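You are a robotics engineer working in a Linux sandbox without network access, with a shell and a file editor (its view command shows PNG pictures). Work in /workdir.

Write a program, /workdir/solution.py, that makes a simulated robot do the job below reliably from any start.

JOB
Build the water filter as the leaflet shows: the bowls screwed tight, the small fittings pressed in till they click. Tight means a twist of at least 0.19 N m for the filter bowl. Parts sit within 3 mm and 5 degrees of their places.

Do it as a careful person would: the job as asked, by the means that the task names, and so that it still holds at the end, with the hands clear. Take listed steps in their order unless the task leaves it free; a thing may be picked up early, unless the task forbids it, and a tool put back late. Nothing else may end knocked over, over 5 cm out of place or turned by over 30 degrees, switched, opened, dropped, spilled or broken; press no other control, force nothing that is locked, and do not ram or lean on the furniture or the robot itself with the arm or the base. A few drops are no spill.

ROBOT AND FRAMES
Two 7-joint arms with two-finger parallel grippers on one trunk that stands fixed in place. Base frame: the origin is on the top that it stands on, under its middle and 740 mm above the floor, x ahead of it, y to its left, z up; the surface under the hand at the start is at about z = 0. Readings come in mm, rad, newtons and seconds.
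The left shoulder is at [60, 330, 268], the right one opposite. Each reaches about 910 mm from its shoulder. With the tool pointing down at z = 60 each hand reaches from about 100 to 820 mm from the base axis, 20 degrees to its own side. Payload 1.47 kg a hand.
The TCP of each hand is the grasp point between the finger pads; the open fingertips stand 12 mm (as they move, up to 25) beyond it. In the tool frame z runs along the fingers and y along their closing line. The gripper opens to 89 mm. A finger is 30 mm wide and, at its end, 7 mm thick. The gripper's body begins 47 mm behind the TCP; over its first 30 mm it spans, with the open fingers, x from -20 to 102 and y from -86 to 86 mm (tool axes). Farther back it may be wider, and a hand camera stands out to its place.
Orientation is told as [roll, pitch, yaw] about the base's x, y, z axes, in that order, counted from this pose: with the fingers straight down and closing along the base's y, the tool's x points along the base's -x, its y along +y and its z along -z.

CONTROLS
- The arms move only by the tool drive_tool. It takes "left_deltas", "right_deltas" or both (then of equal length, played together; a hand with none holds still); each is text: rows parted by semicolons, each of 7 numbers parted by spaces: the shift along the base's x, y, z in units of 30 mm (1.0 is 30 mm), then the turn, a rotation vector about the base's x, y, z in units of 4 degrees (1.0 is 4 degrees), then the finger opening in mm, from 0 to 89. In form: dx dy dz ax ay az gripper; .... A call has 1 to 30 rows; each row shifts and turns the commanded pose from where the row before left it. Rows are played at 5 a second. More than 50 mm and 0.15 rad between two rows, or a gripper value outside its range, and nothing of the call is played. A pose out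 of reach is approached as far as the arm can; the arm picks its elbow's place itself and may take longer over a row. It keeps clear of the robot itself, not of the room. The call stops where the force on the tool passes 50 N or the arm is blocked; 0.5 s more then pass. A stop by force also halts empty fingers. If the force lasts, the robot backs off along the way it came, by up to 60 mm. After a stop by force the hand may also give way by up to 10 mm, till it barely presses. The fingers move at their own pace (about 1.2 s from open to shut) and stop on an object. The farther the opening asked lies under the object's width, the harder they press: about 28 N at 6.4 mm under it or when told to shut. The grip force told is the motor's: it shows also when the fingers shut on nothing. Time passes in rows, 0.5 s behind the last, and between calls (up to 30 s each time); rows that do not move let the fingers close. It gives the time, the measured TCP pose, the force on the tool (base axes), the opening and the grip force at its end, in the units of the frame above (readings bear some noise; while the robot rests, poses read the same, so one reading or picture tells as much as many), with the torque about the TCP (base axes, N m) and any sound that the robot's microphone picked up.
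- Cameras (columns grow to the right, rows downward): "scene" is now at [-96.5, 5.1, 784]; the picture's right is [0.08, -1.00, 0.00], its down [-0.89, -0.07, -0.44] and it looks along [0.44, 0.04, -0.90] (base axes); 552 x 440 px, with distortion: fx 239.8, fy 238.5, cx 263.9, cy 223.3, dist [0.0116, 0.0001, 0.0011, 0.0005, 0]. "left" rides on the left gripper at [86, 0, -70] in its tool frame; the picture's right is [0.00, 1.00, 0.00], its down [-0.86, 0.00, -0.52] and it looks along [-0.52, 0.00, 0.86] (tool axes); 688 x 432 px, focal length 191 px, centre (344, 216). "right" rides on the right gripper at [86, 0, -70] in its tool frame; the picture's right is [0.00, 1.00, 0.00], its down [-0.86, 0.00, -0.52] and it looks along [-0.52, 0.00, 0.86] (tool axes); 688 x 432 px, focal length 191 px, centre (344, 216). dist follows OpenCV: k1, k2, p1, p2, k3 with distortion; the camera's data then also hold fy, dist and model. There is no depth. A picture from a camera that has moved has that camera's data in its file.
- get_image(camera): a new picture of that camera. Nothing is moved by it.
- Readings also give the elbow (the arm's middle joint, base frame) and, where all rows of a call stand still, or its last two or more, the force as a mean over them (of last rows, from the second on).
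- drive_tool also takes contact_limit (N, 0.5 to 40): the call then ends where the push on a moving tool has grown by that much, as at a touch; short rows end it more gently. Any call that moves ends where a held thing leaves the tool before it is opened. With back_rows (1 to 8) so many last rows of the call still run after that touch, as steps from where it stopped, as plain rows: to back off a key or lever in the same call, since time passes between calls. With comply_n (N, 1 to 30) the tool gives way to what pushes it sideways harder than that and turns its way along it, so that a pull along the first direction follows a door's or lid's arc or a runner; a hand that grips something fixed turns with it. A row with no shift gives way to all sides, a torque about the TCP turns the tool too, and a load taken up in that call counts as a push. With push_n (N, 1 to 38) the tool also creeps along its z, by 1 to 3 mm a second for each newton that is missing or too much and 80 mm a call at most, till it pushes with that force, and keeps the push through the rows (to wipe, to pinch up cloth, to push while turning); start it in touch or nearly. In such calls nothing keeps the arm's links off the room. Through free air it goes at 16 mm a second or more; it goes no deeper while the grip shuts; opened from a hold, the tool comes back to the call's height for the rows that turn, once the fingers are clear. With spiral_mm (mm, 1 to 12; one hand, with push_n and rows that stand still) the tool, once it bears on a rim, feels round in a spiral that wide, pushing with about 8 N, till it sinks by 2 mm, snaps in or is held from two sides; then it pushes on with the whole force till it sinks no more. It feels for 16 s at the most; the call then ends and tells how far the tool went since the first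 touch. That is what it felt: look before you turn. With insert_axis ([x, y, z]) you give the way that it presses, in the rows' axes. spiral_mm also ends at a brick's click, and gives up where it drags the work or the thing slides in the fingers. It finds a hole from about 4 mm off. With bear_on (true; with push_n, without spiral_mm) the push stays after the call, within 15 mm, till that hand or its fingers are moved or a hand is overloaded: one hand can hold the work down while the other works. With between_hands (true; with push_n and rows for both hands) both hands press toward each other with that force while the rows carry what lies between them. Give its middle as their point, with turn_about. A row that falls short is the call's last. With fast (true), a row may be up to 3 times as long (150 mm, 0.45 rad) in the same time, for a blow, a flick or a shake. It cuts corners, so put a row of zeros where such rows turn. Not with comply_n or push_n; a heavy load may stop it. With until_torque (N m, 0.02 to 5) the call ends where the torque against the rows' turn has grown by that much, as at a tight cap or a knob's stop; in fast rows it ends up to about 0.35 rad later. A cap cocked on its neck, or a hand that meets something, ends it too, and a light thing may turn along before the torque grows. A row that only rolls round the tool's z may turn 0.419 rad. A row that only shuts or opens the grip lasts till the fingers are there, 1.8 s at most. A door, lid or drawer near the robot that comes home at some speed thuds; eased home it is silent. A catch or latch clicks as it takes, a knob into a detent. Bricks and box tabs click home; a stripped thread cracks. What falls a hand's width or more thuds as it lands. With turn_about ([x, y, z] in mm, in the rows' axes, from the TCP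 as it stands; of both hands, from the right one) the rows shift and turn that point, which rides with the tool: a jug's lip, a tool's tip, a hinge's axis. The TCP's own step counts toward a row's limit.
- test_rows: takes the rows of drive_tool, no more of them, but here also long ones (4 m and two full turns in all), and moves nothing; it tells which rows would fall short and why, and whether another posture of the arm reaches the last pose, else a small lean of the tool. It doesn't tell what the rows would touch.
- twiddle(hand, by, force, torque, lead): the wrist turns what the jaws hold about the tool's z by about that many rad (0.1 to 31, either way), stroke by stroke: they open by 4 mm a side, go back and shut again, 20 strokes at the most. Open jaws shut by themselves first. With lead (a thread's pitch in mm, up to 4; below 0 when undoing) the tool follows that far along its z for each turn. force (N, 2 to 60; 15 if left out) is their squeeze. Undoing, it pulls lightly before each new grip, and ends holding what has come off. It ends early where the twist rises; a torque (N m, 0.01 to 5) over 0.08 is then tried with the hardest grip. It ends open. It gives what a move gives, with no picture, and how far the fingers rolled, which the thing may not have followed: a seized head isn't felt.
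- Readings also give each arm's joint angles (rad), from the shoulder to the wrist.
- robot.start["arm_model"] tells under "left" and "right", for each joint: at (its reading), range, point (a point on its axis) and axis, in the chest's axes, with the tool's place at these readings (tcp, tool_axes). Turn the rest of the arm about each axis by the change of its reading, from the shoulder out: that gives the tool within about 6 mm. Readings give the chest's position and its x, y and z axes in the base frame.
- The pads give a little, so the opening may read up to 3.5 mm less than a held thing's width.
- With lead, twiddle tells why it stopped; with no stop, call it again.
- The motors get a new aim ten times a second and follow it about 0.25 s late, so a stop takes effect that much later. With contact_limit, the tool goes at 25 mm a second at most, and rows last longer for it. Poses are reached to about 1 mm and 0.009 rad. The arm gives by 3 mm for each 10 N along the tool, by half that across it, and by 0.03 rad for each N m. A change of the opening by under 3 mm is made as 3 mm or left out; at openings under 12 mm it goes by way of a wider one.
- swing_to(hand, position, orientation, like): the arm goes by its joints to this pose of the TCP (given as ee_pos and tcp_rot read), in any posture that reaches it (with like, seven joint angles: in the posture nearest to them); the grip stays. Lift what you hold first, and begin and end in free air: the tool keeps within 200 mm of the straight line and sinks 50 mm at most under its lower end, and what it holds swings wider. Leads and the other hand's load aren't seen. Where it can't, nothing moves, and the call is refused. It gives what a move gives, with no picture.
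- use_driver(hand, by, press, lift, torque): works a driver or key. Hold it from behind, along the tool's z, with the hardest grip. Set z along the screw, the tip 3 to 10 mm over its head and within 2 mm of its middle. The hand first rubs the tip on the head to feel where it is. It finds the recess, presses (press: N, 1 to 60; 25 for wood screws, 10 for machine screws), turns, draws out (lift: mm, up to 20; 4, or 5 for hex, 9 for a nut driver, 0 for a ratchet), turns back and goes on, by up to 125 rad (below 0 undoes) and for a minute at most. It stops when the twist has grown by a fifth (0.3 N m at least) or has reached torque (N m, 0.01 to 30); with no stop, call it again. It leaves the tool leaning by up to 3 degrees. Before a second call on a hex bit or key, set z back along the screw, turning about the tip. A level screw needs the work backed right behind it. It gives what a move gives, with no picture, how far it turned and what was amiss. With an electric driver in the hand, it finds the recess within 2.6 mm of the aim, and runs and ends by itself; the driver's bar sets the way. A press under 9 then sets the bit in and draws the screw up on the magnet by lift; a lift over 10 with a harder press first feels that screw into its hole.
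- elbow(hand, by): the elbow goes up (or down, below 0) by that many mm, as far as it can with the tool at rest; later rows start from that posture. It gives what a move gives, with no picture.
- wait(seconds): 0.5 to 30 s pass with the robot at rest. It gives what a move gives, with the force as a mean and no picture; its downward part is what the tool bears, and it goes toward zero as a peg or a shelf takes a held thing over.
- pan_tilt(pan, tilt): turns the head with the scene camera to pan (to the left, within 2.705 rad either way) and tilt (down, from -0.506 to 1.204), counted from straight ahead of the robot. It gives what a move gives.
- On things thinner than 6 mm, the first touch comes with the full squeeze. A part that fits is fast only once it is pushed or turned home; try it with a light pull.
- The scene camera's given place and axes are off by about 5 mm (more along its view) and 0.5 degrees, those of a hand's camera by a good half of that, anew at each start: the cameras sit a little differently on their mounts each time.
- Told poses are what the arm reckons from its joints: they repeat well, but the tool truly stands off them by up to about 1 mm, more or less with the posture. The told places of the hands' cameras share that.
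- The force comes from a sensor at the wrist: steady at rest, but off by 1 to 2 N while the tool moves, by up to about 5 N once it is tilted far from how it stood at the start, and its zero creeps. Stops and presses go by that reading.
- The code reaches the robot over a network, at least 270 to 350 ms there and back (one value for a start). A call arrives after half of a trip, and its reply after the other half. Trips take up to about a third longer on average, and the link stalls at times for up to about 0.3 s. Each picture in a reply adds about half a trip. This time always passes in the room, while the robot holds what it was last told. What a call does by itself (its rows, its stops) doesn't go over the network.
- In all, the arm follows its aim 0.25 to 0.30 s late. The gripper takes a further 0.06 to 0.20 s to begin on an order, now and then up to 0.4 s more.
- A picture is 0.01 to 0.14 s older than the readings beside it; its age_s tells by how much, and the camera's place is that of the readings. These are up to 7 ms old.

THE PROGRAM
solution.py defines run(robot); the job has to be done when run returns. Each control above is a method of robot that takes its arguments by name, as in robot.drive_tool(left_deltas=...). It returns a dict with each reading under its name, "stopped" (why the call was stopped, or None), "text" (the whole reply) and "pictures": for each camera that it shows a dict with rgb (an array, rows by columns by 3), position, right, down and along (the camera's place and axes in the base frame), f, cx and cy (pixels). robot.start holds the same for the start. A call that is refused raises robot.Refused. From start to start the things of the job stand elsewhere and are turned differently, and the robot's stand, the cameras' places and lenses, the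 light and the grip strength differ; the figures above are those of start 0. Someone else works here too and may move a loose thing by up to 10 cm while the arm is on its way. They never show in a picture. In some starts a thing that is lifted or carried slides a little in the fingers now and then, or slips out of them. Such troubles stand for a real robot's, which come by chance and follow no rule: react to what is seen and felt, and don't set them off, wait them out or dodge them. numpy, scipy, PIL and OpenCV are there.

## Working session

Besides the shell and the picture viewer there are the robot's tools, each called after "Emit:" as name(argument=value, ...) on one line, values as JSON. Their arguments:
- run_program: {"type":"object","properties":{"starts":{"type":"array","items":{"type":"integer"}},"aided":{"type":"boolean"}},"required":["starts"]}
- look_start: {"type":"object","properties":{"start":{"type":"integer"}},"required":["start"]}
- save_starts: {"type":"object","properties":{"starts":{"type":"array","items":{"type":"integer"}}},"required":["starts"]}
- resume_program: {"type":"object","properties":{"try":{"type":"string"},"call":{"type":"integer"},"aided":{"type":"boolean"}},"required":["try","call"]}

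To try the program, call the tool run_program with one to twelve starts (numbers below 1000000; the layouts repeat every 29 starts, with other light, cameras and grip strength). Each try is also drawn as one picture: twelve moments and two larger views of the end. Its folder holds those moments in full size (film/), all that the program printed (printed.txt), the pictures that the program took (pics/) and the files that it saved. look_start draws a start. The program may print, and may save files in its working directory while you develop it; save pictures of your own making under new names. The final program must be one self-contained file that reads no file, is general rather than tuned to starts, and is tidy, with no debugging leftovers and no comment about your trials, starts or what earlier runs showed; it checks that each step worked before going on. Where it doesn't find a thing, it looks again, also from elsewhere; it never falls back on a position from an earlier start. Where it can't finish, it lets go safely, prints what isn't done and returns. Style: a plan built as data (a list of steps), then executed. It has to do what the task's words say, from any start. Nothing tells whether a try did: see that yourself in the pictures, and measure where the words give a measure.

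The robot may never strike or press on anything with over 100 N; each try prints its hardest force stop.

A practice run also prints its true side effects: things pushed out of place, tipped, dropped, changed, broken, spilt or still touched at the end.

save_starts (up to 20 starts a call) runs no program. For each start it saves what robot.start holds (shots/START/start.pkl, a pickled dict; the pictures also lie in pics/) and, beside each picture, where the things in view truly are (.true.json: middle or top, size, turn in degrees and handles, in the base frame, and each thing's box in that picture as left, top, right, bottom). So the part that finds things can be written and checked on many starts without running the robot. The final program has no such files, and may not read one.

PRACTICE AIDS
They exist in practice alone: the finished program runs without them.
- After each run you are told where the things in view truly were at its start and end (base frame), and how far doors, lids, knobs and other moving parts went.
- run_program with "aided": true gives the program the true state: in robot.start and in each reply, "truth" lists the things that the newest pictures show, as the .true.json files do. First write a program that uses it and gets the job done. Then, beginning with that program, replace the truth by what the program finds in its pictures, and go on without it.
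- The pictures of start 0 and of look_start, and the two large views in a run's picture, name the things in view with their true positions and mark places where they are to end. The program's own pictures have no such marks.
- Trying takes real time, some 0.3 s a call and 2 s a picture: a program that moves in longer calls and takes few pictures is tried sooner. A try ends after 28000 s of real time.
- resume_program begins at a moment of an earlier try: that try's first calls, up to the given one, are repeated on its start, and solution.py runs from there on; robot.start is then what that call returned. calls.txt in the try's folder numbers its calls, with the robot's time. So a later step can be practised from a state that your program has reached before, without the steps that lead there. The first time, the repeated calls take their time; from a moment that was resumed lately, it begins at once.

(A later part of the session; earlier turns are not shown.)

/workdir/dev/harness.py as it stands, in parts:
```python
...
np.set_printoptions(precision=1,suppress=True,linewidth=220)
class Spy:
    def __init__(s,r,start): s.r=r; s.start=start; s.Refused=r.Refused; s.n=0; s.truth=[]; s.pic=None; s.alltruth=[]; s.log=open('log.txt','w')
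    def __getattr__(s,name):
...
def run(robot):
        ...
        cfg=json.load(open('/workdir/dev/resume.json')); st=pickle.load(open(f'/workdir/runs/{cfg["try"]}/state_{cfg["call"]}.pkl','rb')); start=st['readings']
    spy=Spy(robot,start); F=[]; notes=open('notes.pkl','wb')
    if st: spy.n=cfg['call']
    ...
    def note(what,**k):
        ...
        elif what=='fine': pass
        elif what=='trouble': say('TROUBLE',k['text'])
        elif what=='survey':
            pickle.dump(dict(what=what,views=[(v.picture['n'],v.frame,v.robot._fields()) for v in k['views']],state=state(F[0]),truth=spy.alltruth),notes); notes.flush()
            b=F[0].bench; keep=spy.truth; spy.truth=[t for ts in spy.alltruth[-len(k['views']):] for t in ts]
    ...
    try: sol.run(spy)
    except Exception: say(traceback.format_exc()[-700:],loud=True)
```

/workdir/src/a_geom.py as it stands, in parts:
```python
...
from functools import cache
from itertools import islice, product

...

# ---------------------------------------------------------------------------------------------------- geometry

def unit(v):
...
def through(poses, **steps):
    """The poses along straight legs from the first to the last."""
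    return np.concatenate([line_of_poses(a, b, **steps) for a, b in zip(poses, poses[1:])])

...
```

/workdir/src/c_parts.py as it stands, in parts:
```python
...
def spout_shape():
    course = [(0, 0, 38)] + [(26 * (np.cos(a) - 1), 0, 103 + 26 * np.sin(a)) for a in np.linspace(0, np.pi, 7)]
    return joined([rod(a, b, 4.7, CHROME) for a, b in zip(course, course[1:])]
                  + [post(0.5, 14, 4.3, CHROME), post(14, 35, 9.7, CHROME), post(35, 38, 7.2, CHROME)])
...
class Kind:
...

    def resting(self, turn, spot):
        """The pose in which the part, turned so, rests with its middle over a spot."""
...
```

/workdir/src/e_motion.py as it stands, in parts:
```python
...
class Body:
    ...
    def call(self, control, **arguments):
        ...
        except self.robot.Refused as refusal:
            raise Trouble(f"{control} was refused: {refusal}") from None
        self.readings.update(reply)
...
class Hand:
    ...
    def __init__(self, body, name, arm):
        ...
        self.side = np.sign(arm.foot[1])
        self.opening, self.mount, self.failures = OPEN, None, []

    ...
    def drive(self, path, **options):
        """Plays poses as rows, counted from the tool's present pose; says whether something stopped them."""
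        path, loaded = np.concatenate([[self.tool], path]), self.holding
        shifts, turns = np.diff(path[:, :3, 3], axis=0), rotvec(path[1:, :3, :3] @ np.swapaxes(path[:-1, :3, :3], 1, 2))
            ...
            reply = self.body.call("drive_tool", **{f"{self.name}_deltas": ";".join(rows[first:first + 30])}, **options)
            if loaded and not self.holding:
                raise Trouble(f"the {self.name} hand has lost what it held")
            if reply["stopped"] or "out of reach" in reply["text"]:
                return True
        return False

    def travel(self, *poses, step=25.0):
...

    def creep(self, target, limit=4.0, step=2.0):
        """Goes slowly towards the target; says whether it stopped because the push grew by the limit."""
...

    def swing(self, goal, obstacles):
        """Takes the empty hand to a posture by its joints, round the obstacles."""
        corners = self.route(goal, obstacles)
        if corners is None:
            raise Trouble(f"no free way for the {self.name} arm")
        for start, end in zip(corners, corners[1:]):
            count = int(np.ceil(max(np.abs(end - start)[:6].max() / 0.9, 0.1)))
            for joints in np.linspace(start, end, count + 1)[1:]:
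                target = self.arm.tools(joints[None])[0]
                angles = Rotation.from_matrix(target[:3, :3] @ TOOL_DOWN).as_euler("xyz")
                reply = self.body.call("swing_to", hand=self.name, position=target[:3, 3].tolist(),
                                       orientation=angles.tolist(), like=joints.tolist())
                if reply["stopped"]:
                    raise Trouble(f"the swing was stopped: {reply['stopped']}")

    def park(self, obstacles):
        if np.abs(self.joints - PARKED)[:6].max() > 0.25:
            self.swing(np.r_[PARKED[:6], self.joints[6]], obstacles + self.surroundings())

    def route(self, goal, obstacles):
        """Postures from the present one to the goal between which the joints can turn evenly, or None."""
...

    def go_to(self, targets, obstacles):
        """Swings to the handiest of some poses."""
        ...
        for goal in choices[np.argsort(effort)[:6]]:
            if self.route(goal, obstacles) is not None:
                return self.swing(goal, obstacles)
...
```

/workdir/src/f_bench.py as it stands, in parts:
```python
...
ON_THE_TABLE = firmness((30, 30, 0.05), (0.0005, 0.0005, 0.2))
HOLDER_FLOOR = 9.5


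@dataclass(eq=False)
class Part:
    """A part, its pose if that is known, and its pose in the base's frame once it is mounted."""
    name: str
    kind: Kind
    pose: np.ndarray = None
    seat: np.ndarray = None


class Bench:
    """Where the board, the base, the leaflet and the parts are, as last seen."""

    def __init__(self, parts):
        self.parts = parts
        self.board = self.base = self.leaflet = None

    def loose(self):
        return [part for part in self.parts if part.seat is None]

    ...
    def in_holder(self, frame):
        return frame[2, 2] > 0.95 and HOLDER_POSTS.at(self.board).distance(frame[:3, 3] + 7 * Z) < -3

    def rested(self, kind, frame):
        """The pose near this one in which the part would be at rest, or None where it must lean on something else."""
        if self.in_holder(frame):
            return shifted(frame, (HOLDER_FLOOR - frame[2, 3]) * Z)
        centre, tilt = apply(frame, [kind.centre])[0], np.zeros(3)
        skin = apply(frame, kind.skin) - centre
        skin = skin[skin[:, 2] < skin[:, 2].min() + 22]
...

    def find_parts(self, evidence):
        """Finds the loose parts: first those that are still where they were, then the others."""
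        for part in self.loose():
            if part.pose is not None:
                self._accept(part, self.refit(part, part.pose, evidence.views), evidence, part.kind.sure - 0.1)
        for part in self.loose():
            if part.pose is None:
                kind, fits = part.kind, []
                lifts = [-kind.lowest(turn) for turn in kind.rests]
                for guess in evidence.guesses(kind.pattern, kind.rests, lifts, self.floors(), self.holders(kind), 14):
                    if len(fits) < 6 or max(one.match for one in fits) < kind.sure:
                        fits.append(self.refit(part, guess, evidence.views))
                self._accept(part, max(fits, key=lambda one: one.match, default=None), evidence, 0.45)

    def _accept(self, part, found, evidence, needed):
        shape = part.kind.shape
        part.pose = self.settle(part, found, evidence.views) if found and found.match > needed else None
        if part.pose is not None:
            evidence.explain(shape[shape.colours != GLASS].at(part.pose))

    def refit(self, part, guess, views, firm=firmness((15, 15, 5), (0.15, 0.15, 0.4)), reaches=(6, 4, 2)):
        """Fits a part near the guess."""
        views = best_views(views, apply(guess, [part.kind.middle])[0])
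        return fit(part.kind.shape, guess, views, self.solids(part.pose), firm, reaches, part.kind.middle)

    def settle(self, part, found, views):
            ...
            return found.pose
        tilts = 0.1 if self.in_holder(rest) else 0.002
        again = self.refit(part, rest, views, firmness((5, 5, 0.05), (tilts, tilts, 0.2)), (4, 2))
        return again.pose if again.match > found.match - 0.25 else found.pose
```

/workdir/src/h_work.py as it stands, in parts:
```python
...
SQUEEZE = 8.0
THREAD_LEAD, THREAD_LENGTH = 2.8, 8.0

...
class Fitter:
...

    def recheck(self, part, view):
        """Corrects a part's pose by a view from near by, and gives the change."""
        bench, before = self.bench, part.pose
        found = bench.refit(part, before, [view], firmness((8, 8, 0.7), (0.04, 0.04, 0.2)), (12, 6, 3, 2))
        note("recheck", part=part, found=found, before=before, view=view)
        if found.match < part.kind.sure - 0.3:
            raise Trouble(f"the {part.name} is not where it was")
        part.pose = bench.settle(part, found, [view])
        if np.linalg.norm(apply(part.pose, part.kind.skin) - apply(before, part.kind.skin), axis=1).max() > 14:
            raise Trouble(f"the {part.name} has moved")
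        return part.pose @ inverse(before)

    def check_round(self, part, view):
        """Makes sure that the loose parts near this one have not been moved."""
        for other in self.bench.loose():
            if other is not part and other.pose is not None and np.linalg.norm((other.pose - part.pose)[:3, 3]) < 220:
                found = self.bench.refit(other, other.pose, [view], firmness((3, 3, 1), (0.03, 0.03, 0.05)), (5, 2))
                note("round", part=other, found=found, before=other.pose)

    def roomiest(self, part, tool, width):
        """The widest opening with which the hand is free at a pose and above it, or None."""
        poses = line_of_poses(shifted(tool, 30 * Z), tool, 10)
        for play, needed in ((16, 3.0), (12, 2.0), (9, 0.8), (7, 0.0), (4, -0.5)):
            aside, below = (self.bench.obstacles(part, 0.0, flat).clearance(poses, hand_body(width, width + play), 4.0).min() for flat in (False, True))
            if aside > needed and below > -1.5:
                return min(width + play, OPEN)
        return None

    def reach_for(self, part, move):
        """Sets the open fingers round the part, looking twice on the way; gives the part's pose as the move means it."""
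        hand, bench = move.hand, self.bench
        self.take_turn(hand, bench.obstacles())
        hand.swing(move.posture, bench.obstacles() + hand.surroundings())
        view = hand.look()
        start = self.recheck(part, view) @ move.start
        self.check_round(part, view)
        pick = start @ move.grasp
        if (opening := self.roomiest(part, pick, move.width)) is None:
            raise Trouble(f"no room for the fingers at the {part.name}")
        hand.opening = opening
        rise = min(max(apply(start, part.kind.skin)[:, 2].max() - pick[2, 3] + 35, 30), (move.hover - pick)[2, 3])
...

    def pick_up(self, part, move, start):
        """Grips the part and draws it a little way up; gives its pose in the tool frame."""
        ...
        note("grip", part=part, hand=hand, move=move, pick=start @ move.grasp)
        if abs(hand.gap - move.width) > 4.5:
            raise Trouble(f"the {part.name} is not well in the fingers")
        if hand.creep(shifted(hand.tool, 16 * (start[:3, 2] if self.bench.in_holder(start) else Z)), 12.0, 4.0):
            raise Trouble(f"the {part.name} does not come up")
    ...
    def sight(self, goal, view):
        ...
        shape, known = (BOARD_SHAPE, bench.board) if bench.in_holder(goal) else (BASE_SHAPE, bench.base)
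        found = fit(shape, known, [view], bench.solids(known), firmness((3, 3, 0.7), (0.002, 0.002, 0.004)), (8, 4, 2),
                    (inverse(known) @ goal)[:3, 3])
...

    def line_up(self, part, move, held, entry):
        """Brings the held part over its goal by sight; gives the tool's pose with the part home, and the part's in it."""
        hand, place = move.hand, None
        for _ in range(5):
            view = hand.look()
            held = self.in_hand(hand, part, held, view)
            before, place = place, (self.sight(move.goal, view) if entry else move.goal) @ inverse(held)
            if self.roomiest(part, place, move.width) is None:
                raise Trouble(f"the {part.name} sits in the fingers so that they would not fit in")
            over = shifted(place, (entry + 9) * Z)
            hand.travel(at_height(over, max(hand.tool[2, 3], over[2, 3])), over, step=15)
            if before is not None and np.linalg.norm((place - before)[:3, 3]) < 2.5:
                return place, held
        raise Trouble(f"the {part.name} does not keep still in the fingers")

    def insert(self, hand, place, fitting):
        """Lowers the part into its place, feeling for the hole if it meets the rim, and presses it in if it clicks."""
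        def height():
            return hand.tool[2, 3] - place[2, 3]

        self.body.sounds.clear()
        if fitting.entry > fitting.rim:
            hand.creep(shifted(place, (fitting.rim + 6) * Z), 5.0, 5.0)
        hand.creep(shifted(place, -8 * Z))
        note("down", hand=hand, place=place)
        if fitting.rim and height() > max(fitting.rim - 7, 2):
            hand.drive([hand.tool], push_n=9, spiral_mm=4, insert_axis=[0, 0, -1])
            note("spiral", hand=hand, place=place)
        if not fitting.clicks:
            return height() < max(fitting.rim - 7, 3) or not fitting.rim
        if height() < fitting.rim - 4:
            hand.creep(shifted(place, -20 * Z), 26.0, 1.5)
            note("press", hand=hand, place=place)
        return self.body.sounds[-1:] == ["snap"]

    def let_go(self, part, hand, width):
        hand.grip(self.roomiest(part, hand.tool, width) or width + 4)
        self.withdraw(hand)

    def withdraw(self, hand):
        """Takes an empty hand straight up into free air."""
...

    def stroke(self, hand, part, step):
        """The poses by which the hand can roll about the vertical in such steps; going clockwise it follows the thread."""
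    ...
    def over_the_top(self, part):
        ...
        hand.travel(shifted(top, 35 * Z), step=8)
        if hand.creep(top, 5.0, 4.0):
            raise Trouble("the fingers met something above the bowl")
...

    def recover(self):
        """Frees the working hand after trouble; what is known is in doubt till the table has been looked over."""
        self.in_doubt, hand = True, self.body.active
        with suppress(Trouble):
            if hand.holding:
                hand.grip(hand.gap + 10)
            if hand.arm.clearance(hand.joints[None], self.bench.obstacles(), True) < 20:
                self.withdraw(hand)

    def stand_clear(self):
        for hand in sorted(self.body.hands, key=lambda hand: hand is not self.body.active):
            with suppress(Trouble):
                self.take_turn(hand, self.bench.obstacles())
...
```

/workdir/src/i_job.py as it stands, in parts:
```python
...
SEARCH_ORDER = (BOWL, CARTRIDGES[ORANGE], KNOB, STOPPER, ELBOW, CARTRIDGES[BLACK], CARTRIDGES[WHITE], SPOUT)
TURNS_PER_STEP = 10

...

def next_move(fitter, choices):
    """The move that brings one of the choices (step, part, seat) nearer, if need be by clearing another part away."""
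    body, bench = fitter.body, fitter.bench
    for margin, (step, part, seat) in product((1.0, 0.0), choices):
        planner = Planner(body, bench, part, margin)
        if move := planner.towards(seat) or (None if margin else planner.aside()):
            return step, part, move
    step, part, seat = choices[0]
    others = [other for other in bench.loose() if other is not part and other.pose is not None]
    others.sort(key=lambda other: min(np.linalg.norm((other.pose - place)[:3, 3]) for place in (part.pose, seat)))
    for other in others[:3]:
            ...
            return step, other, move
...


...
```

View /tmp/m.png

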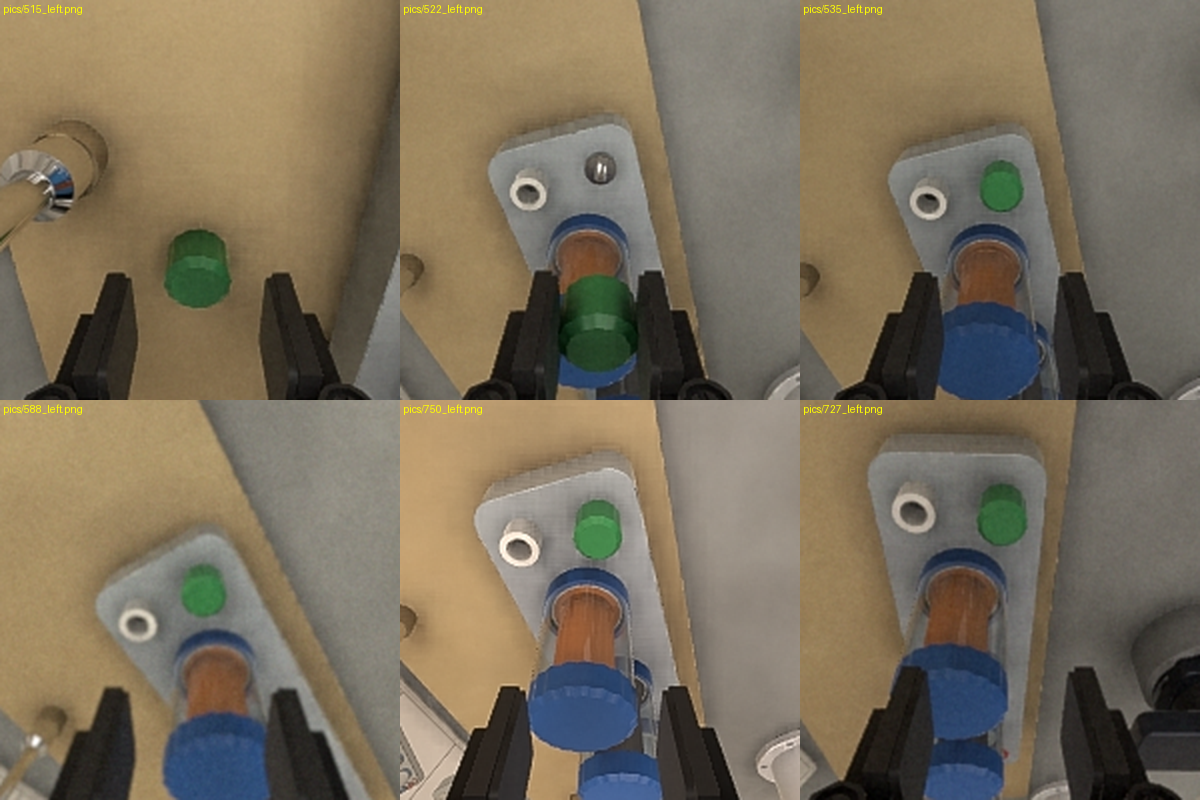

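```bash
cd /workdir && python3 dev/pic.py 2 0,0,688,432 0.9 014_start0:509 014_start6:1090 && cat > dev/t21.py <<'E'
from rec import *
f=fitter_at('014_start22',790); b=f.bench
for h in f.body.hands:
    ob=b.obstacles()+h.surroundings()
    print(h.name,h.joints,h.tool[:3,3],h.tool[:3,2],h.opening,h.arm.clearance(h.joints[None],ob,True),h.arm.clearance(h.joints[None],ob), h.arm.room(h.joints))
    g=np.r_[PARKED[:6],h.joints[6]]; print(h.arm.clearance(g[None],ob,True), h.route(g,ob) is not None)
print([(p.name,None if p.pose is None else p.pose[:3,3].round()) for p in b.loose()])
E
cd dev && OMP_NUM_THREADS=1 python3 t21.py; tail -22 ../runs/014_start22/brief.txt | cut -c1-200
```

```text
left [-0.84  0.93  1.46  2.58 -0.77 -0.09 -0.49] [353.4 -75.7 205.4] [ 0.   -0.87 -0.49] 89.0 [39.99] [58.] 0.5740500000000002
[58.] False
right [-2.59 -0.09  0.9   1.95  0.09  1.55 -0.16] [  33.9 -715.   268.6] [ 0.06  0.29 -0.95] 89.0 [58.] [58.] 0.46433000000000035
[58.] True
[('spout', array([ 354., -104.,    9.]))]
[719] TROUBLE the spout does not go in
[759] SURVEY 8 base [193.9 -14.7   8. ] leaflet True | spout err[ 1.2  0.1 -0.2] tilt94/93
[759] MOVE spout left 34>60@90 cam low w 9.5 [ 345. -112.   19.] -> [ 353. -100.   10.] via t1706 cpu206
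[769]   recheck  0.70/333 [-1.4  0.8 -0.3][ 1.6  0.8 -0.2] err[-0.2  0.9 -0.5] tilt95/93
[772]   recheck  0.80/385 [ 0.1 -0.2  0.3][ 0.  -0.3 -0.1] err[-0.1  0.4 -1.2] tilt93/93
[775]   grip gap 10.1 off [-0.5 -0.1 -0.3] F [0.7 0.  0.7]
[779]   in_hand 0.61/406 [ 0.  -0.1 -0.1][ 0.  -0.7 -0. ] err[ 0.1 -1.2 -0.2] tilt1/1
[779]   sight 0.97/103 [ 0.6 -0.3 -0.4][ 0. -0.  0.]
[782]   in_hand 0.61/406 [0.1 0.  0.1][-0. -0. -0.] err[-0.7 -1.5 -0.1] tilt0/1
[782]   sight 0.97/108 [ 0.4 -0.1 -0.5][ 0.  -0.1  0. ]
[784]   down [ 0.8 -0.1  1.4] F [-2.4  2.   0. ] gap 10.1 []
[789]   recheck  0.25/112 [-0.2 -5.8  0. ][ 0.9  0.4 -0.4] err[-15.1  73.1  59.7] tilt1/93
[789] MOVE spout left 2>0@-94 cam up w 9.5 [ 354. -104.    9.] -> [ 213. -155.   42.] final t1786 cpu208
[790] TROUBLE no free way for the left arm
[790] TROUBLE no free way for the left arm
[790] TROUBLE no free way for the left arm
[790] TROUBLE no free way for the left arm
[790] TROUBLE no free way for the left arm
[790] TROUBLE no free way for the left arm
[790] TROUBLE no free way for the left arm
[790] TROUBLE no free way for the left arm
[790] END t1789 cpu210 real3126
```

View /tmp/m.png

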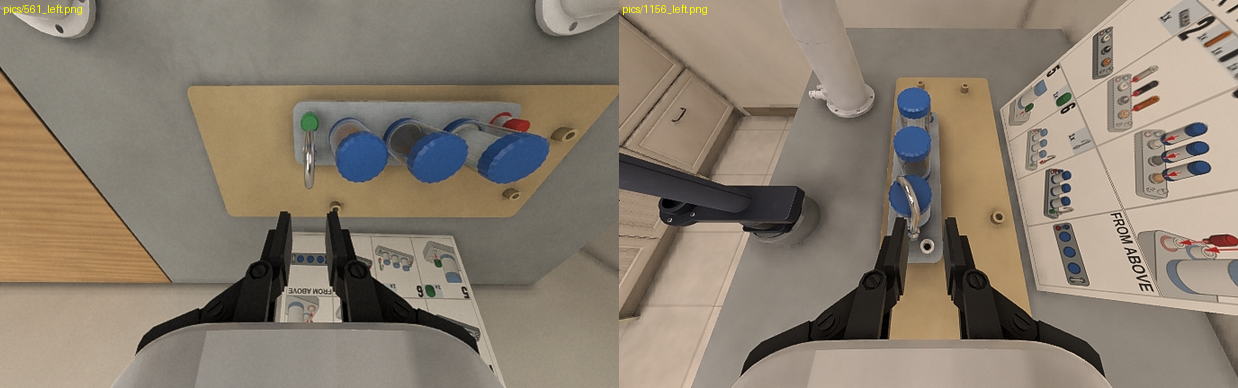

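```bash
cd /workdir && tail -14 runs/014_start6/brief.txt | cut -c1-200; sed -n '/^108[2-9] \|^109[0-2] /p' runs/014_start6/log.txt | cut -c1-260; ls runs/014_start6 | grep -v state_; ls runs/014_start6/film; python3 dev/pic.py 3 244,130,444,330 2 014_start6:1078,1081,1090
```

```text
[1053]   down [ 0.3 -0.1 -3.2] F [-0.6  0.   0.8] gap 9.9 []
[1058]   recheck  0.38/231 [ 2.2 -1.  -0.1][-0.4  0.1  0.6] err[ 0.6  0.1 -2.8] tilt90/93
[1058] MOVE spout left 41>52@-90 cam low w 9.5 [ 511. -442.   11.] -> [265. -57.  42.] final t2388 cpu288
[1069]   recheck  0.61/334 [-1.  -0.9 -0.4][-1.1 -1.3 -0.9] err[-0.3 -1.1 -1.7] tilt94/93
[1072]   recheck  0.70/334 [ 0.8 -2.  -0.6][-2.4 -1.4  0.4] err[-0.4 -2.2 -1.7] tilt96/93
[1075]   grip gap 9.9 off [-0.6  0.9 -0.6] F [-1.8  0.1 -0.6]
[1079]   in_hand 0.68/335 [0.8 0.  0.1][-0.1 -0.7  0. ] err[-0.9 -0.  -1.6] tilt1/0
[1079]   sight 0.77/231 [-0.2  0.4 -0.2][-0.  0. -0.]
[1082]   in_hand 0.70/335 [-0.3 -0.   0.1][-0.  -0.3  0. ] err[-1.5  0.5 -2.2] tilt0/1
[1082]   sight 0.80/178 [-0.7  0.4 -0.3][-0.   0.   0.1]
[1084]   down [0.5 0.2 0.2] F [-2.  -0.1  0.6] gap 9.9 []
[1085]   press [  0.6  -0.8 -11.6] F [-6.3  0.6 17. ] gap 9.9 ['snap']
[1090]   confirm  0.65/83 [ 0.6  0.4 -4.8][1.6 2.7 4.7] err[  4.2 -44.3  -2.6] tilt3/9
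[1098] END t2469 cpu290 real3904
1082 t0 get_image  {'camera': 'left'} 
1083 t2437 drive_tool left  rows2 g1.50 p[264.7 -80.6 138.1] r[  0.3  53.1 -89.4] F[-1.5  0.  -1. ] M[0.03, -0.17, -0.2] gap9.9/27.6 
1084 t2440 drive_tool left {'contact_limit': 4.0} rows16 g1.50 p[265.  -80.5 114.5] r[ -0.1  53.2 -89.7] F[-2.  -0.1  0.6] M[0.05, -0.17, -0.21] gap9.9/28.0 stopped in row 14 (left hand): the force on the tool changed by as much as was asked; the commanded pos
1085 t2444 drive_tool left {'contact_limit': 26.0} rows14 g1.50 p[265.1 -81.5 102.7] r[  0.2  53.5 -89.2] F[-6.3  0.6 17. ] M[0.51, -0.15, -0.1] gap9.9/27.7 heard: snap
1086 t2446 drive_tool left  rows1 g25.5 p[265.1 -81.5 102.7] r[  0.2  53.6 -89.2] F[-1.6 -0.1 -0.4] M[0.05, -0.17, -0.2] gap26.0/0.0 
1087 t2448 drive_tool left {'contact_limit': 10.0} rows4 g25.5 p[264.5 -80.8 114.7] r[  0.   52.7 -89.8] F[-1.8  0.1 -0.6] M[0.05, -0.19, -0.23] gap26.0/0.2 
1088 t2450 drive_tool left  rows5 g25.5 p[264.9 -80.4 230.3] r[  0.1  52.7 -89.8] F[-1.8  0.  -0.6] M[0.06, -0.19, -0.23] gap26.0/0.1 heard: pop
1089 t2451 wait  {'seconds': 0.5} 
1090 t0 get_image  {'camera': 'left'} 
1091 t2454 drive_tool left  rows1 g89.0 p[264.6 -80.5 229.5] r[  0.   52.8 -89.9] F[-1.8  0.  -0.4] M[0.04, -0.19, -0.23] gap88.7/0.1 
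1092 t2456 swing_to left  p[388.8  61.7 212.8] r[-28.7  43.7 -88.7] F[-1.3  0.2 -0.5] M[0.01, -0.15, -0.12] gap88.7/0.1 dq0.02 
brief.txt
calls.txt
film
film.png
log.txt
notes.pkl
pics
printed.txt
sol_copy.py
solution.py
00_0s.png
01_56s.png
02_140s.png
03_235s.png
04_373s.png
05_586s.png
06_812s.png
07_1067s.png
08_1315s.png
09_1618s.png
10_1997s.png
11_2469s.png
```

View /tmp/m.png

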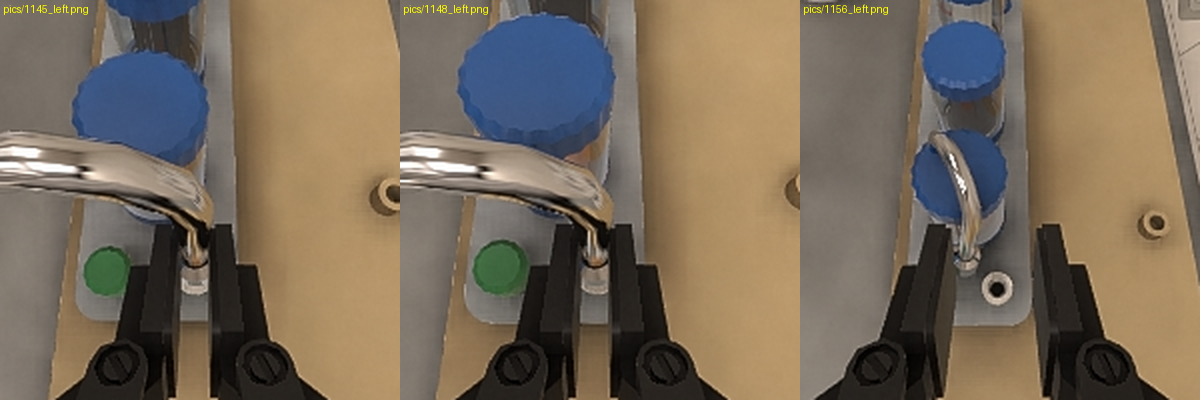

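```bash
cd /workdir && python3 - <<'E'
import re
def sub(f,a,b,n=1):
    s=open(f).read(); assert s.count(a)>=1,(f,a[:60]); open(f,'w').write(s.replace(a,b) if n==0 else s.replace(a,b,n))
# geometry
sub('src/a_geom.py','''# ---------------------------------------------------------------------------------------------------- geometry
''','''class Refusal(Trouble):
    """The robot would not carry out an order, and nothing has moved."""


# ---------------------------------------------------------------------------------------------------- geometry
''')
sub('src/a_geom.py','from itertools import islice, product','from itertools import islice, pairwise, product')
sub('src/a_geom.py','for a, b in zip(poses, poses[1:])])','for a, b in pairwise(poses)])')
sub('src/c_parts.py','for a, b in zip(course, course[1:])]','for a, b in pairwise(course)]')
sub('src/c_parts.py','''    def resting(self, turn, spot):''','''    def apart(self, a, b):
        """How far the part's points lie from each other in two poses, at the most."""
        return np.linalg.norm(apply(a, self.skin) - apply(b, self.skin), axis=1).max()

    def resting(self, turn, spot):''')
# motion
f='src/e_motion.py'
sub(f,'raise Trouble(f"{control} was refused: {refusal}") from None','raise Refusal(f"{control} was refused: {refusal}") from None')
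sub(f,'''says whether something stopped them."""''','''says what stopped them, if anything."""''')
sub(f,'''                return True
        return False
''','''                return reply["stopped"] or "out of reach"
        return ""
''')
s=open(f).read()
a=s.index('    def swing(self'); b=s.index('    def park(self')
s=s[:a]+'''    def swing(self, goal, obstacles):
        """Takes the empty hand to a posture by its joints, round the obstacles; where a way is refused, by another."""
        for refused in range(4):
            if (corners := next(islice(self.routes(goal, obstacles), 3 * refused, None), None)) is None:
                break
            with suppress(Refusal):
                for start, end in pairwise(corners):
                    for joints in np.linspace(start, end, int(np.abs(end - start)[:6].max() / 0.9) + 2)[1:]:
                        self._swing_to(joints)
                return
        raise Trouble(f"no free way for the {self.name} arm")

    def _swing_to(self, joints):
        target = self.arm.tools(joints[None])[0]
        angles = Rotation.from_matrix(target[:3, :3] @ TOOL_DOWN).as_euler("xyz")
        reply = self.body.call("swing_to", hand=self.name, position=target[:3, 3].tolist(), orientation=angles.tolist(), like=joints.tolist())
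        if reply["stopped"]:
            raise Trouble(f"the swing was stopped: {reply['stopped']}")

'''+s[b:]
a=s.index('    def route(self'); b=s.index('    def go_to(self')
s=s[:a]+'''    def routes(self, goal, obstacles):
        """Chains of postures from the present one to the goal between which the joints can turn evenly."""
        start, chance = self.joints, np.random.default_rng(int(self.body.readings["time"]))
        needed = min(22.0, self.arm.clearance(np.array([start, goal]), obstacles, True).min() - 3)

        def free(a, b):
            return self.arm.clearance(np.linspace(a, b, int(np.abs(b - a).max() / 0.06) + 2), obstacles, True).min() >= needed

        if free(start, goal):
            yield start, goal
        scatter = chance.normal(size=(300, 7)) * np.linspace(0.15, 0.8, 300)[:, None] * (1, 1, 1, 1, 1, 1, 0.5)
        stops, firsts, lasts = start + chance.random((300, 1)) * (goal - start) + scatter, [], []
        for stop in stops[(self.arm.room(stops) > 0.15) & (self.arm.clearance(stops, obstacles, True) > 30)]:
            first, last = free(start, stop), free(stop, goal)
            if first and last:
                yield start, stop, goal
            firsts, lasts = firsts + [stop] * int(first), lasts + [stop] * int(last)
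        for first, last in sorted(product(firsts, lasts), key=lambda pair: np.abs(pair[0] - pair[1]).max())[:150]:
            if free(first, last):
                yield start, first, last, goal

'''+s[b:]
s=s.replace('if self.route(goal, obstacles) is not None:','if any(self.routes(goal, obstacles)):')
open(f,'w').write(s)
# bench
f='src/f_bench.py'
sub(f,'''        if self.in_holder(frame):
            return shifted(frame, (HOLDER_FLOOR - frame[2, 3]) * Z)
''','''        if self.in_holder(frame):
            offsets = HOLDER_POSTS.at(self.board).frames[:, :3, 3] - apply(frame, [HOLDER_PIVOT])
            return shifted(frame, (*min(offsets[:, :2], key=np.linalg.norm), HOLDER_FLOOR - frame[2, 3]))
''')
sub(f,'HOLDER_FLOOR = 9.5\n','HOLDER_FLOOR, HOLDER_PIVOT = 9.5, 7 * Z\n')
sub(f,'HOLDER_POSTS.at(self.board).distance(frame[:3, 3] + 7 * Z) < -3','HOLDER_POSTS.at(self.board).distance(frame[:3, 3] + HOLDER_PIVOT) < -3')
sub(f,'''        tilts = 0.1 if self.in_holder(rest) else 0.002
        again = self.refit(part, rest, views, firmness((5, 5, 0.05), (tilts, tilts, 0.2)), (4, 2))
''','''        if self.in_holder(rest):
            again = self.refit(part, rest, views, firmness((1, 1, 0.05), (0.1, 0.1, 0.2)), (6, 4, 2), HOLDER_PIVOT)
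        else:
            again = self.refit(part, rest, views, firmness((5, 5, 0.05), (0.002, 0.002, 0.2)), (4, 2))
''')
sub(f,'''reaches=(6, 4, 2)):
        """Fits a part near the guess."""
        views = best_views(views, apply(guess, [part.kind.middle])[0])
        return fit(part.kind.shape, guess, views, self.solids(part.pose), firm, reaches, part.kind.middle)
''','''reaches=(6, 4, 2), pivot=None):
        """Fits a part near the guess."""
        if len(views) > 1:
            views = best_views(views, apply(guess, [part.kind.middle])[0])
        return fit(part.kind.shape, guess, views, self.solids(part.pose), firm, reaches, part.kind.middle if pivot is None else pivot)
''')
E
bash dev/build.sh; cd dev; sed -i 's/h.route(g,ob) is not None/[len(r) for r in islice(h.routes(g,ob),3)]/' t21.py; time OMP_NUM_THREADS=1 python3 t21.py; python3 -V
```

```text
left [-0.84  0.93  1.46  2.58 -0.77 -0.09 -0.49] [353.4 -75.7 205.4] [ 0.   -0.87 -0.49] 89.0 [39.99] [58.] 0.5740500000000002
[58.] [3, 4, 4]
right [-2.59 -0.09  0.9   1.95  0.09  1.55 -0.16] [  33.9 -715.   268.6] [ 0.06  0.29 -0.95] 89.0 [58.] [58.] 0.46433000000000035
[58.] [2, 3, 3]
[('spout', array([ 354., -104.,    9.]))]
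Python 3.13.15
real	0m1.218s
user	0m1.110s
sys	0m0.108s
```

```bash
cd /workdir && python3 - <<'E'
def sub(f,a,b):
    s=open(f).read(); assert s.count(a)==1,(f,a[:60],s.count(a)); open(f,'w').write(s.replace(a,b))
def between(f,a,b,new):
    s=open(f).read(); i=s.index(a); j=s.index(b,i) if b else len(s); open(f,'w').write(s[:i]+new+s[j:])
f='src/e_motion.py'
sub(f,'self.opening, self.mount, self.failures = OPEN, None, []','self.opening, self.loaded, self.mount, self.failures = OPEN, False, None, []')
sub(f,'path, loaded = np.concatenate([[self.tool], path]), self.holding','path = np.concatenate([[self.tool], path])')
sub(f,'''            if loaded and not self.holding:
''','''            if self.loaded and not self.holding:
                self.loaded = False
''')
between(f,'    def creep(self','    def swing(self','''    def creep(self, *poses, limit=4.0, step=2.0):
        """Goes slowly by straight legs till the push has grown by the limit; says what stopped it, if anything."""
        return self.drive(through([self.tool, *poses], step=step), contact_limit=limit)

    def grip(self, opening):
        self.opening, self.loaded = float(np.clip(opening, 0, OPEN)), False
        self.drive([self.tool])
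        self.loaded = self.holding

''')
f='src/f_bench.py'
between(f,'@dataclass(eq=False)\nclass Part','class Bench','''@dataclass(eq=False)
class Part:
    """A part: its pose if that is known, its pose in the base's frame once it is mounted, and what has been done to it."""
    name: str
    kind: Kind
    pose: np.ndarray = None
    seat: np.ndarray = None
    clicked: bool = False
    screwed: float = 0.0
    missed: bool = False

    def stands_at(self, seat):
        off = (apply(self.pose, [self.kind.middle]) - apply(seat, [self.kind.middle]))[0]
        upright = abs(self.pose[2, 2]) if self.kind.reversible else self.pose[2, 2]
        return np.hypot(*off[:2]) < 4 and -11 < off[2] < 4 and upright > 0.99


''')
between(f,'    def find_parts(self','    def _accept','''    def find_parts(self, evidence):
        """Finds the loose parts: first those that are still where they were, then the others, then any that has come off."""
        for part in self.loose():
            if part.pose is not None:
                self._accept(part, self.refit(part, part.pose, evidence.views), evidence, part.kind.sure - 0.1)
        for part in self.loose():
            if part.pose is None:
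                self._accept(part, self._search(part, evidence), evidence, 0.45)
        covered = [tuple(part.seat[:2, 3]) for part in self.parts if part.kind is BOWL and part.seat is not None]
        for part in self.parts:
            if part.seat is not None and tuple(part.seat[:2, 3]) not in covered and self.refit(part, part.pose, evidence.views).match < 0.3:
                if (found := self._search(part, evidence)) and found.match > part.kind.sure:
                    part.seat, part.clicked = None, False
                    self._accept(part, found, evidence, 0.0)

    def _search(self, part, evidence):
        kind, fits = part.kind, []
        lifts = [-kind.lowest(turn) for turn in kind.rests]
        for guess in evidence.guesses(kind.pattern, kind.rests, lifts, self.floors(), self.holders(kind), 14):
            if len(fits) < 6 or max(one.match for one in fits) < kind.sure:
                fits.append(self.refit(part, guess, evidence.views))
        return max(fits, key=lambda one: one.match, default=None)

''')
f='src/h_work.py'
between(f,'    def recheck(self','    def pick_up','''    def recheck(self, part, view):
        """Corrects a part's pose by a view from near by, and gives the change."""
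        bench, before = self.bench, part.pose
        found = bench.refit(part, before, [view], firmness((8, 8, 0.7), (0.04, 0.04, 0.2)), (12, 6, 3, 2))
        note("recheck", part=part, found=found, before=before, view=view)
        if found.seen >= 15:
            part.pose = bench.settle(part, found, [view])
            if found.match < 0.6 * part.kind.sure or part.kind.apart(part.pose, before) > 14:
                part.pose = None
                raise Trouble(f"the {part.name} is not where it was")
        return part.pose @ inverse(before)

    def check_round(self, part, view):
        """Makes sure that the loose parts near this one have not been moved."""
        for other in self.bench.loose():
            if other is not part and other.pose is not None and not other.missed and np.linalg.norm((other.pose - part.pose)[:3, 3]) < 220:
                found = self.bench.refit(other, other.pose, [view], firmness((3, 3, 1), (0.03, 0.03, 0.05)), (5, 2))
                note("round", part=other, found=found, before=other.pose)
                if found.seen > 40 and found.match < 0.4 * other.kind.sure:
                    other.missed = True
                    raise Trouble(f"the {other.name} is not where it was")

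    def roomiest(self, part, place, tool, width):
        """The widest opening with which the hand can come to the tool's pose at a part in that place, or None."""
        before = stand_off(tool, part.kind.shape.at(place), width)
        poses = through([shifted(before, 30 * Z), before, tool], step=10)
        for play, needed in ((16, 3.0), (12, 2.0), (9, 0.8), (7, 0.0), (4, -0.5)):
            aside, below = (self.bench.obstacles(part, 0.0, flat).clearance(poses, hand_body(width, width + play), 4.0).min() for flat in (False, True))
            if aside > needed and below > -1.5:
                return min(width + play, OPEN)
        return None

    def reach_for(self, part, move):
        """Sets the open fingers round the part, looking twice on the way; gives the part's pose as the move means it."""
        hand, bench, kind = move.hand, self.bench, part.kind
        self.take_turn(hand, bench.obstacles())
        hand.swing(move.posture, bench.obstacles() + hand.surroundings())
        view = hand.look()
        start = self.recheck(part, view) @ move.start
        self.check_round(part, view)
        if (opening := self.roomiest(part, start, start @ move.grasp, move.width)) is None:
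            raise Trouble(f"no room for the fingers at the {part.name}")
        hand.opening = opening
        before = stand_off(start @ move.grasp, kind.shape.at(start), move.width)
        rise = min(max(apply(start, kind.skin)[:, 2].max() - before[2, 3] + 35, 30), (move.hover - before)[2, 3])
        hand.travel(shifted(before, rise * Z), step=8)
        change = self.recheck(part, hand.look())
        start, before = change @ start, change @ before
        hand.travel(shifted(before, rise * Z))
        if hand.creep(before, start @ move.grasp, limit=5.0, step=3.5):
            if np.linalg.norm((hand.tool - start @ move.grasp)[:3, 3]) > 3.5:
                raise Trouble(f"the fingers met something on their way to the {part.name}")
            hand.travel(shifted(hand.tool, 1.5 * Z))
        return start

''')
sub(f,'''if hand.creep(shifted(hand.tool, 16 * (start[:3, 2] if self.bench.in_holder(start) else Z)), 12.0, 4.0):''',
'''if hand.creep(shifted(hand.tool, 16 * (start[:3, 2] if self.bench.in_holder(start) else Z)), limit=12.0, step=4.0):''')
sub(f,'if abs(hand.gap - move.width) > 4.5:\n            raise Trouble(f"the {part.name} is not well','if not hand.loaded or abs(hand.gap - move.width) > 4.5:\n            raise Trouble(f"the {part.name} is not well')
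sub(f,'(0.002, 0.002, 0.004)), (8, 4, 2),','(0.002, 0.002, 0.004)), (12, 6, 3, 2),')
between(f,'    def line_up(self','    def stroke(self','''    def line_up(self, part, move, held, entry):
        """Brings the held part over its goal by sight; gives the tool's pose with the part home, and the part's in it."""
        hand, place = move.hand, None
        for _ in range(5):
            view = hand.look()
            seen = self.in_hand(hand, part, held, view)
            held = seen if part.kind.apart(seen, held) > 4 else held
            goal = self.sight(move.goal, view) if entry else move.goal
            before, place = place, goal @ inverse(seen)
            if hand.holding and self.roomiest(part, goal, place, move.width) is None:
                raise Trouble(f"the {part.name} sits in the fingers so that they would not fit in")
            over = shifted(place, (entry + 9) * Z)
            hand.travel(at_height(over, max(hand.tool[2, 3], over[2, 3])), over, step=15)
            if before is not None and np.linalg.norm((place - before)[:3, 3]) < 2.5:
                return place, seen
        raise Trouble(f"the {part.name} does not keep still in the fingers")

    def insert(self, hand, place, fitting):
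        """Lowers the part into its place, feeling for the hole if it meets the rim, and presses it in if it clicks."""
        def height():
            return hand.tool[2, 3] - place[2, 3]

        self.body.sounds.clear()
        if fitting.entry > fitting.rim:
            hand.creep(shifted(place, (fitting.rim + 6) * Z), limit=5.0, step=5.0)
        hand.creep(shifted(place, -8 * Z))
        note("down", hand=hand, place=place)
        if fitting.rim and height() > max(fitting.rim - 7, 2):
            hand.drive([hand.tool], push_n=9, spiral_mm=4, insert_axis=[0, 0, -1])
            note("spiral", hand=hand, place=place)
        if not fitting.clicks:
            return height() < max(fitting.rim - 7, 3) or not fitting.rim
        if -5 < height() < fitting.rim - 4 and np.linalg.norm((hand.tool - place)[:2, 3]) < 5.5:
            hand.creep(shifted(place, -20 * Z), limit=26.0, step=1.5)
            note("press", hand=hand, place=place)
        return self.body.sounds[-1:] == ["snap"]

    def let_go(self, part, hand, width):
        hand.grip(self.roomiest(part, part.pose, hand.tool, width) or width + 4)
        self.withdraw(hand, stand_off(hand.tool, part.kind.shape.at(part.pose), width))

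    def withdraw(self, hand, by_way_of):
        """Takes an empty hand to a pose near by and from there straight up into free air."""
        hand.creep(by_way_of, shifted(by_way_of, 20 * Z), limit=10.0, step=5.0)
        hand.travel(clear_above(by_way_of, self.bench.obstacles()))

    def put_back(self, part, move, start):
        """Takes the held part back along its way and sets it down where it was."""
        hand, pick = move.hand, start @ move.grasp
        if np.linalg.norm((hand.tool - pick)[:3, 3]) > 20:
            nearest = np.abs(move.across - at_height(hand.tool, move.across[0, 2, 3])).sum((1, 2)).argmin()
            hand.creep(shifted(hand.tool, 15 * Z), limit=12.0, step=4.0)
            hand.travel(at_height(hand.tool, move.across[0, 2, 3]), *move.across[nearest::-1], shifted(pick, 25 * Z))
        hand.creep(shifted(pick, -5 * Z))
        part.pose = start
        self.let_go(part, hand, move.width)

    def carry_out(self, part, move, fitting):
        """Takes a part to the move's goal; where it will not go in there, it is put back."""
        hand, start, blamed = move.hand, move.start, move.start
        try:
            start = self.reach_for(part, move)
            held = self.pick_up(part, move, start)
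            part.clicked, part.screwed = False, 0.0
            hand.travel(*move.across)
            blamed = move.goal
            for _ in range(3):
                place, held = self.line_up(part, move, held, fitting.entry)
                if self.insert(hand, place, fitting):
                    break
                hand.creep(at_height(hand.tool, place[2, 3] + fitting.entry + 12), limit=20.0, step=4.0)
            else:
                raise Trouble(f"the {part.name} does not go in")
        except Trouble:
            hand.failures.append(blamed @ move.grasp)
            if hand.loaded:
                part.pose = None
                self.put_back(part, move, start)
            raise
        part.pose = (place if fitting.clicks else hand.tool) @ held
        self.let_go(part, hand, move.width)
        part.clicked = fitting.clicks and self.body.sounds[-1] == "snap"

    def confirm(self, part, seat, fitting):
        """Makes sure that a part that has just been let go is in its seat, and notes where the base now stands."""
        bench, view = self.bench, self.body.active.look()
        part.pose = bench.base @ seat
        base = fit(BASE_SHAPE, bench.base, [view], bench.solids(bench.base), firmness((3, 3, 0.05), (0.0005, 0.0005, 0.006)), (10, 5, 2), seat[:3, 3])
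        note("sight", found=base, known=bench.base, goal=part.pose)
        if base.match > 0.45 and base.seen > 80:
            bench.put_base(base.pose)
            part.pose = bench.base @ seat
        found = bench.refit(part, part.pose, [view], firmness((1.5, 1.5, 2), (0.01, 0.01, 0.1)), (6, 4, 2))
        note("confirm", part=part, found=found, before=part.pose, view=view)
        if (fitting.clicks and not part.clicked) or (found.seen >= 25 and found.match < 0.55 * part.kind.sure):
            part.pose = None
            raise Trouble(f"the {part.name} has not stayed in its place")

    def screw_tight(self, part):
        """Turns a bowl down its thread, stroke by stroke, till it is tight; where it jams early, it is turned back once."""
        hand, width = self.over_the_top(part), BOWL.holds[0].width
        firm = tight = eased = False
        for _ in range(14):
            hand.grip(width + 13)
            hand.drive(self.stroke(hand, part, 0.28))
            self.body.call("wait", seconds=0.5)
            idle, twist = hand.force, hand.moment[2]
            hand.grip(width - SQUEEZE)
            if abs(hand.gap - width) > 4.5:
                raise Trouble("the bowl is not between the fingers")
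            hand.drive([shifted(hand.tool, 0.3 * (hand.force - idle) * (1, 1, 0))])
            first = hand.joints[6]
            if not firm:
                firm = "torque" in hand.drive(self.stroke(hand, part, -0.14), until_torque=0.08)
            while firm and len(rows := self.stroke(hand, part, -0.012)[:30]) > 10:
                if stop := hand.drive(rows, until_torque=max(0.4 - abs(hand.moment[2] - twist), 0.05)):
                    tight = "torque" in stop
                    break
                firm = abs(hand.moment[2] - twist) > 0.08
            part.screwed += abs(hand.joints[6] - first)
            note("stroke", hand=hand, turn=part.screwed, firm=firm)
            if tight and part.screwed < FEWEST_TURNS and not eased:
                first, firm, tight, eased = hand.joints[6], False, False, True
                hand.drive(self.stroke(hand, part, 0.14))
                part.screwed -= abs(hand.joints[6] - first)
            if tight:
                break
        hand.grip(width + 13)
        self.withdraw(hand, hand.tool)
        if not tight or part.screwed < FEWEST_TURNS:
            raise Trouble("the bowl does not screw home")

''')
sub(f,'THREAD_LEAD, THREAD_LENGTH = 2.8, 8.0','THREAD_LEAD, THREAD_LENGTH, FEWEST_TURNS = 2.8, 8.0, 4 * np.pi')
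sub(f,'if hand.creep(top, 5.0, 4.0):','if hand.creep(top, limit=5.0, step=4.0):')
between(f,'    def recover(self','    def stand_clear','''    def recover(self):
        """Frees the working hand after trouble; what is known is in doubt till the table has been looked over."""
        self.in_doubt, hand, obstacles = True, self.body.active, self.bench.obstacles()
        with suppress(Trouble):
            if hand.holding:
                hand.grip(hand.gap + 10)
            if hand.tool[2, 3] < 200:
                back = shifted(hand.tool, -35 * hand.tool[:3, 2])
                free = obstacles.clearance(back[None], hand_body(hand.opening, hand.opening), 1.0) > 0
                self.withdraw(hand, back if free else hand.tool)

''')
f='src/i_job.py'
between(f,'def next_move(','def run(','''def next_move(fitter, choices):
    """The move that brings one of the choices (step, part, seat) nearer, if need be by setting a part aside."""
    body, bench = fitter.body, fitter.bench
    for margin, (step, part, seat) in product((1.0, 0.0), choices):
        if move := Planner(body, bench, part, margin).towards(seat):
            return step, part, move
    step, part, seat = choices[0]
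    loose = [other for other in bench.loose() if other.pose is not None]
    loose.sort(key=lambda other: min(np.linalg.norm((other.pose - part.pose)[:3, 3]), np.linalg.norm((other.pose - seat)[:3, 3]) - 70))
    for other in loose[:4]:
        if move := Planner(body, bench, other, 0.0).aside():
            return step, other, move
    raise Trouble(f"no way to take the {part.name} was found")


def advance(fitter, steps):
    """Makes one move for one of the steps."""
    bench = fitter.bench
    choices = [(step, part, bench.base @ pose(step.place)) for step in steps
               for part in bench.loose() if part.kind is step.kind and part.pose is not None]
    if not choices:
        raise Trouble(f"the {steps[0].name} was not found")
    choices.sort(key=lambda choice: (steps.index(choice[0]), np.linalg.norm((choice[1].pose - choice[2])[:3, 3])))
    step, part, seat = choices[0]
    if not part.stands_at(seat) or step.fitting.clicks != part.clicked:
        step, part, move = next_move(fitter, choices)
        final = np.linalg.norm(move.goal[:3, 3] - apply(bench.base, [step.place])) < 1
        note("move", part=part, move=move, final=final)
        fitter.carry_out(part, move, step.fitting if final else IN_A_HOLDER if bench.in_holder(move.goal) else ON_A_TOP)
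        if not final:
            fitter.recheck(part, move.hand.look())
            return
        fitter.confirm(part, pose(step.place), step.fitting)
    if step.kind is BOWL:
        fitter.screw_tight(part)
    part.seat = pose(step.place - THREAD_LENGTH * (step.kind is BOWL) * Z)
    bench.put_base(bench.base)


def work_through(fitter, plan):
    """Works at the first stage with open steps till all are done or the turns for a stage are used up."""
    turns = [TURNS_PER_STEP * len(stage) for stage in plan]
    while open_stages := [k for k, stage in enumerate(plan) if still_open(fitter.bench, stage)]:
        if (stage := open_stages[0]) is not None and turns[stage] == 0:
            return
        turns[stage] -= 1
        try:
            note("state", fitter=fitter)
            if fitter.in_doubt:
                fitter.survey()
            else:
                advance(fitter, still_open(fitter.bench, plan[stage]))
        except Trouble as trouble:
            print(f"Trying again: {trouble}.")
            note("trouble", text=str(trouble))
            fitter.recover()


''')
sub(f,'''        if (stage := open_stages[0]) is not None and turns[stage] == 0:
''','''        stage = open_stages[0]
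        if turns[stage] == 0:
''')
sub(f,'''    for stage in PLAN:
        if not work_through(fitter, stage):
            break
''','''    work_through(fitter, PLAN)
''')
sub(f,'TURNS_PER_STEP = 10','TURNS_PER_STEP = 20')
sub('dev/harness.py',"elif what=='trouble': say('TROUBLE',k['text'])","""elif what=='trouble':
            say('TROUBLE',k['text']); T.append(1)
            if len(T)>=LIMIT: raise RuntimeError('too many troubles')""")
sub('dev/harness.py',"spy=Spy(robot,start); F=[];","spy=Spy(robot,start); F=[]; T=[];")
sub('dev/harness.py',"class Spy:","LIMIT=5\nclass Spy:")
sub('dev/harness.py',"except Exception: say(traceback.format_exc()[-700:],loud=True)","except RuntimeError as e: say('ABORT',e,loud=True)\n    except Exception: say(traceback.format_exc()[-700:],loud=True)")
E
bash dev/build.sh; cat > dev/t22.py <<'E'
from rec import *
import time
for r,n in [('014_start1',93),('014_start3',43),('014_start6',309),('014_start22',255),('014_start22',668),('014_start22',790),('014_start0',484),('014_start6',1058),('014_start4',534),('014_start6',692)]:
    try: f=fitter_at(r,n)
    except FileNotFoundError: print(r,n,'no state'); continue
    t=time.process_time()
    try: s,p,m=next_move(f,choices_of(f)); print(r,n,p.name,describe(m),'%.0fs'%(time.process_time()-t),flush=True)
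    except Trouble as e: print(r,n,e)
E
cd dev; OMP_NUM_THREADS=1 OPENBLAS_NUM_THREADS=1 python3 t22.py
```

```text
014_start1 93 flow knob right 0>0@-180 cam up w26 [351. -22.   8.] -> [ 440. -320.    0.] 14s
014_start3 43 white cartridge left 38>52@-0 cam low w35 [ 170. -143.   17.] -> [246. 223.  52.] 5s
014_start6 309 bowl right 60>30@120 cam up w56 [ 162. -297.   28.] -> [245.   2.  48.] 1s
014_start22 255 flow knob left 15>15@-105 cam low w26 [ 291. -134.    8.] -> [335. 145.   8.] 11s
014_start22 668 spout left 7>0@-88 cam up w10 [353. -98.   9.] -> [ 218. -154.   42.] 1s
014_start22 790 spout left 2>0@-94 cam low w10 [ 354. -104.    9.] -> [ 213. -155.   42.] 0s
014_start0 484 spout left 8>0@-92 cam up w10 [403.  51.  11.] -> [268.  -5.  42.] 0s
014_start6 1058 spout left 55>38@-90 cam up w10 [ 511. -442.   11.] -> [265. -57.  42.] 2s
014_start4 534 spout left 9>0@-42 cam up w10 [404. -46.  10.] -> [ 268. -106.   42.] 0s
014_start6 692 spout left 8>0@-91 cam up w10 [401.   1.  10.] -> [267. -56.  42.] 0s
```

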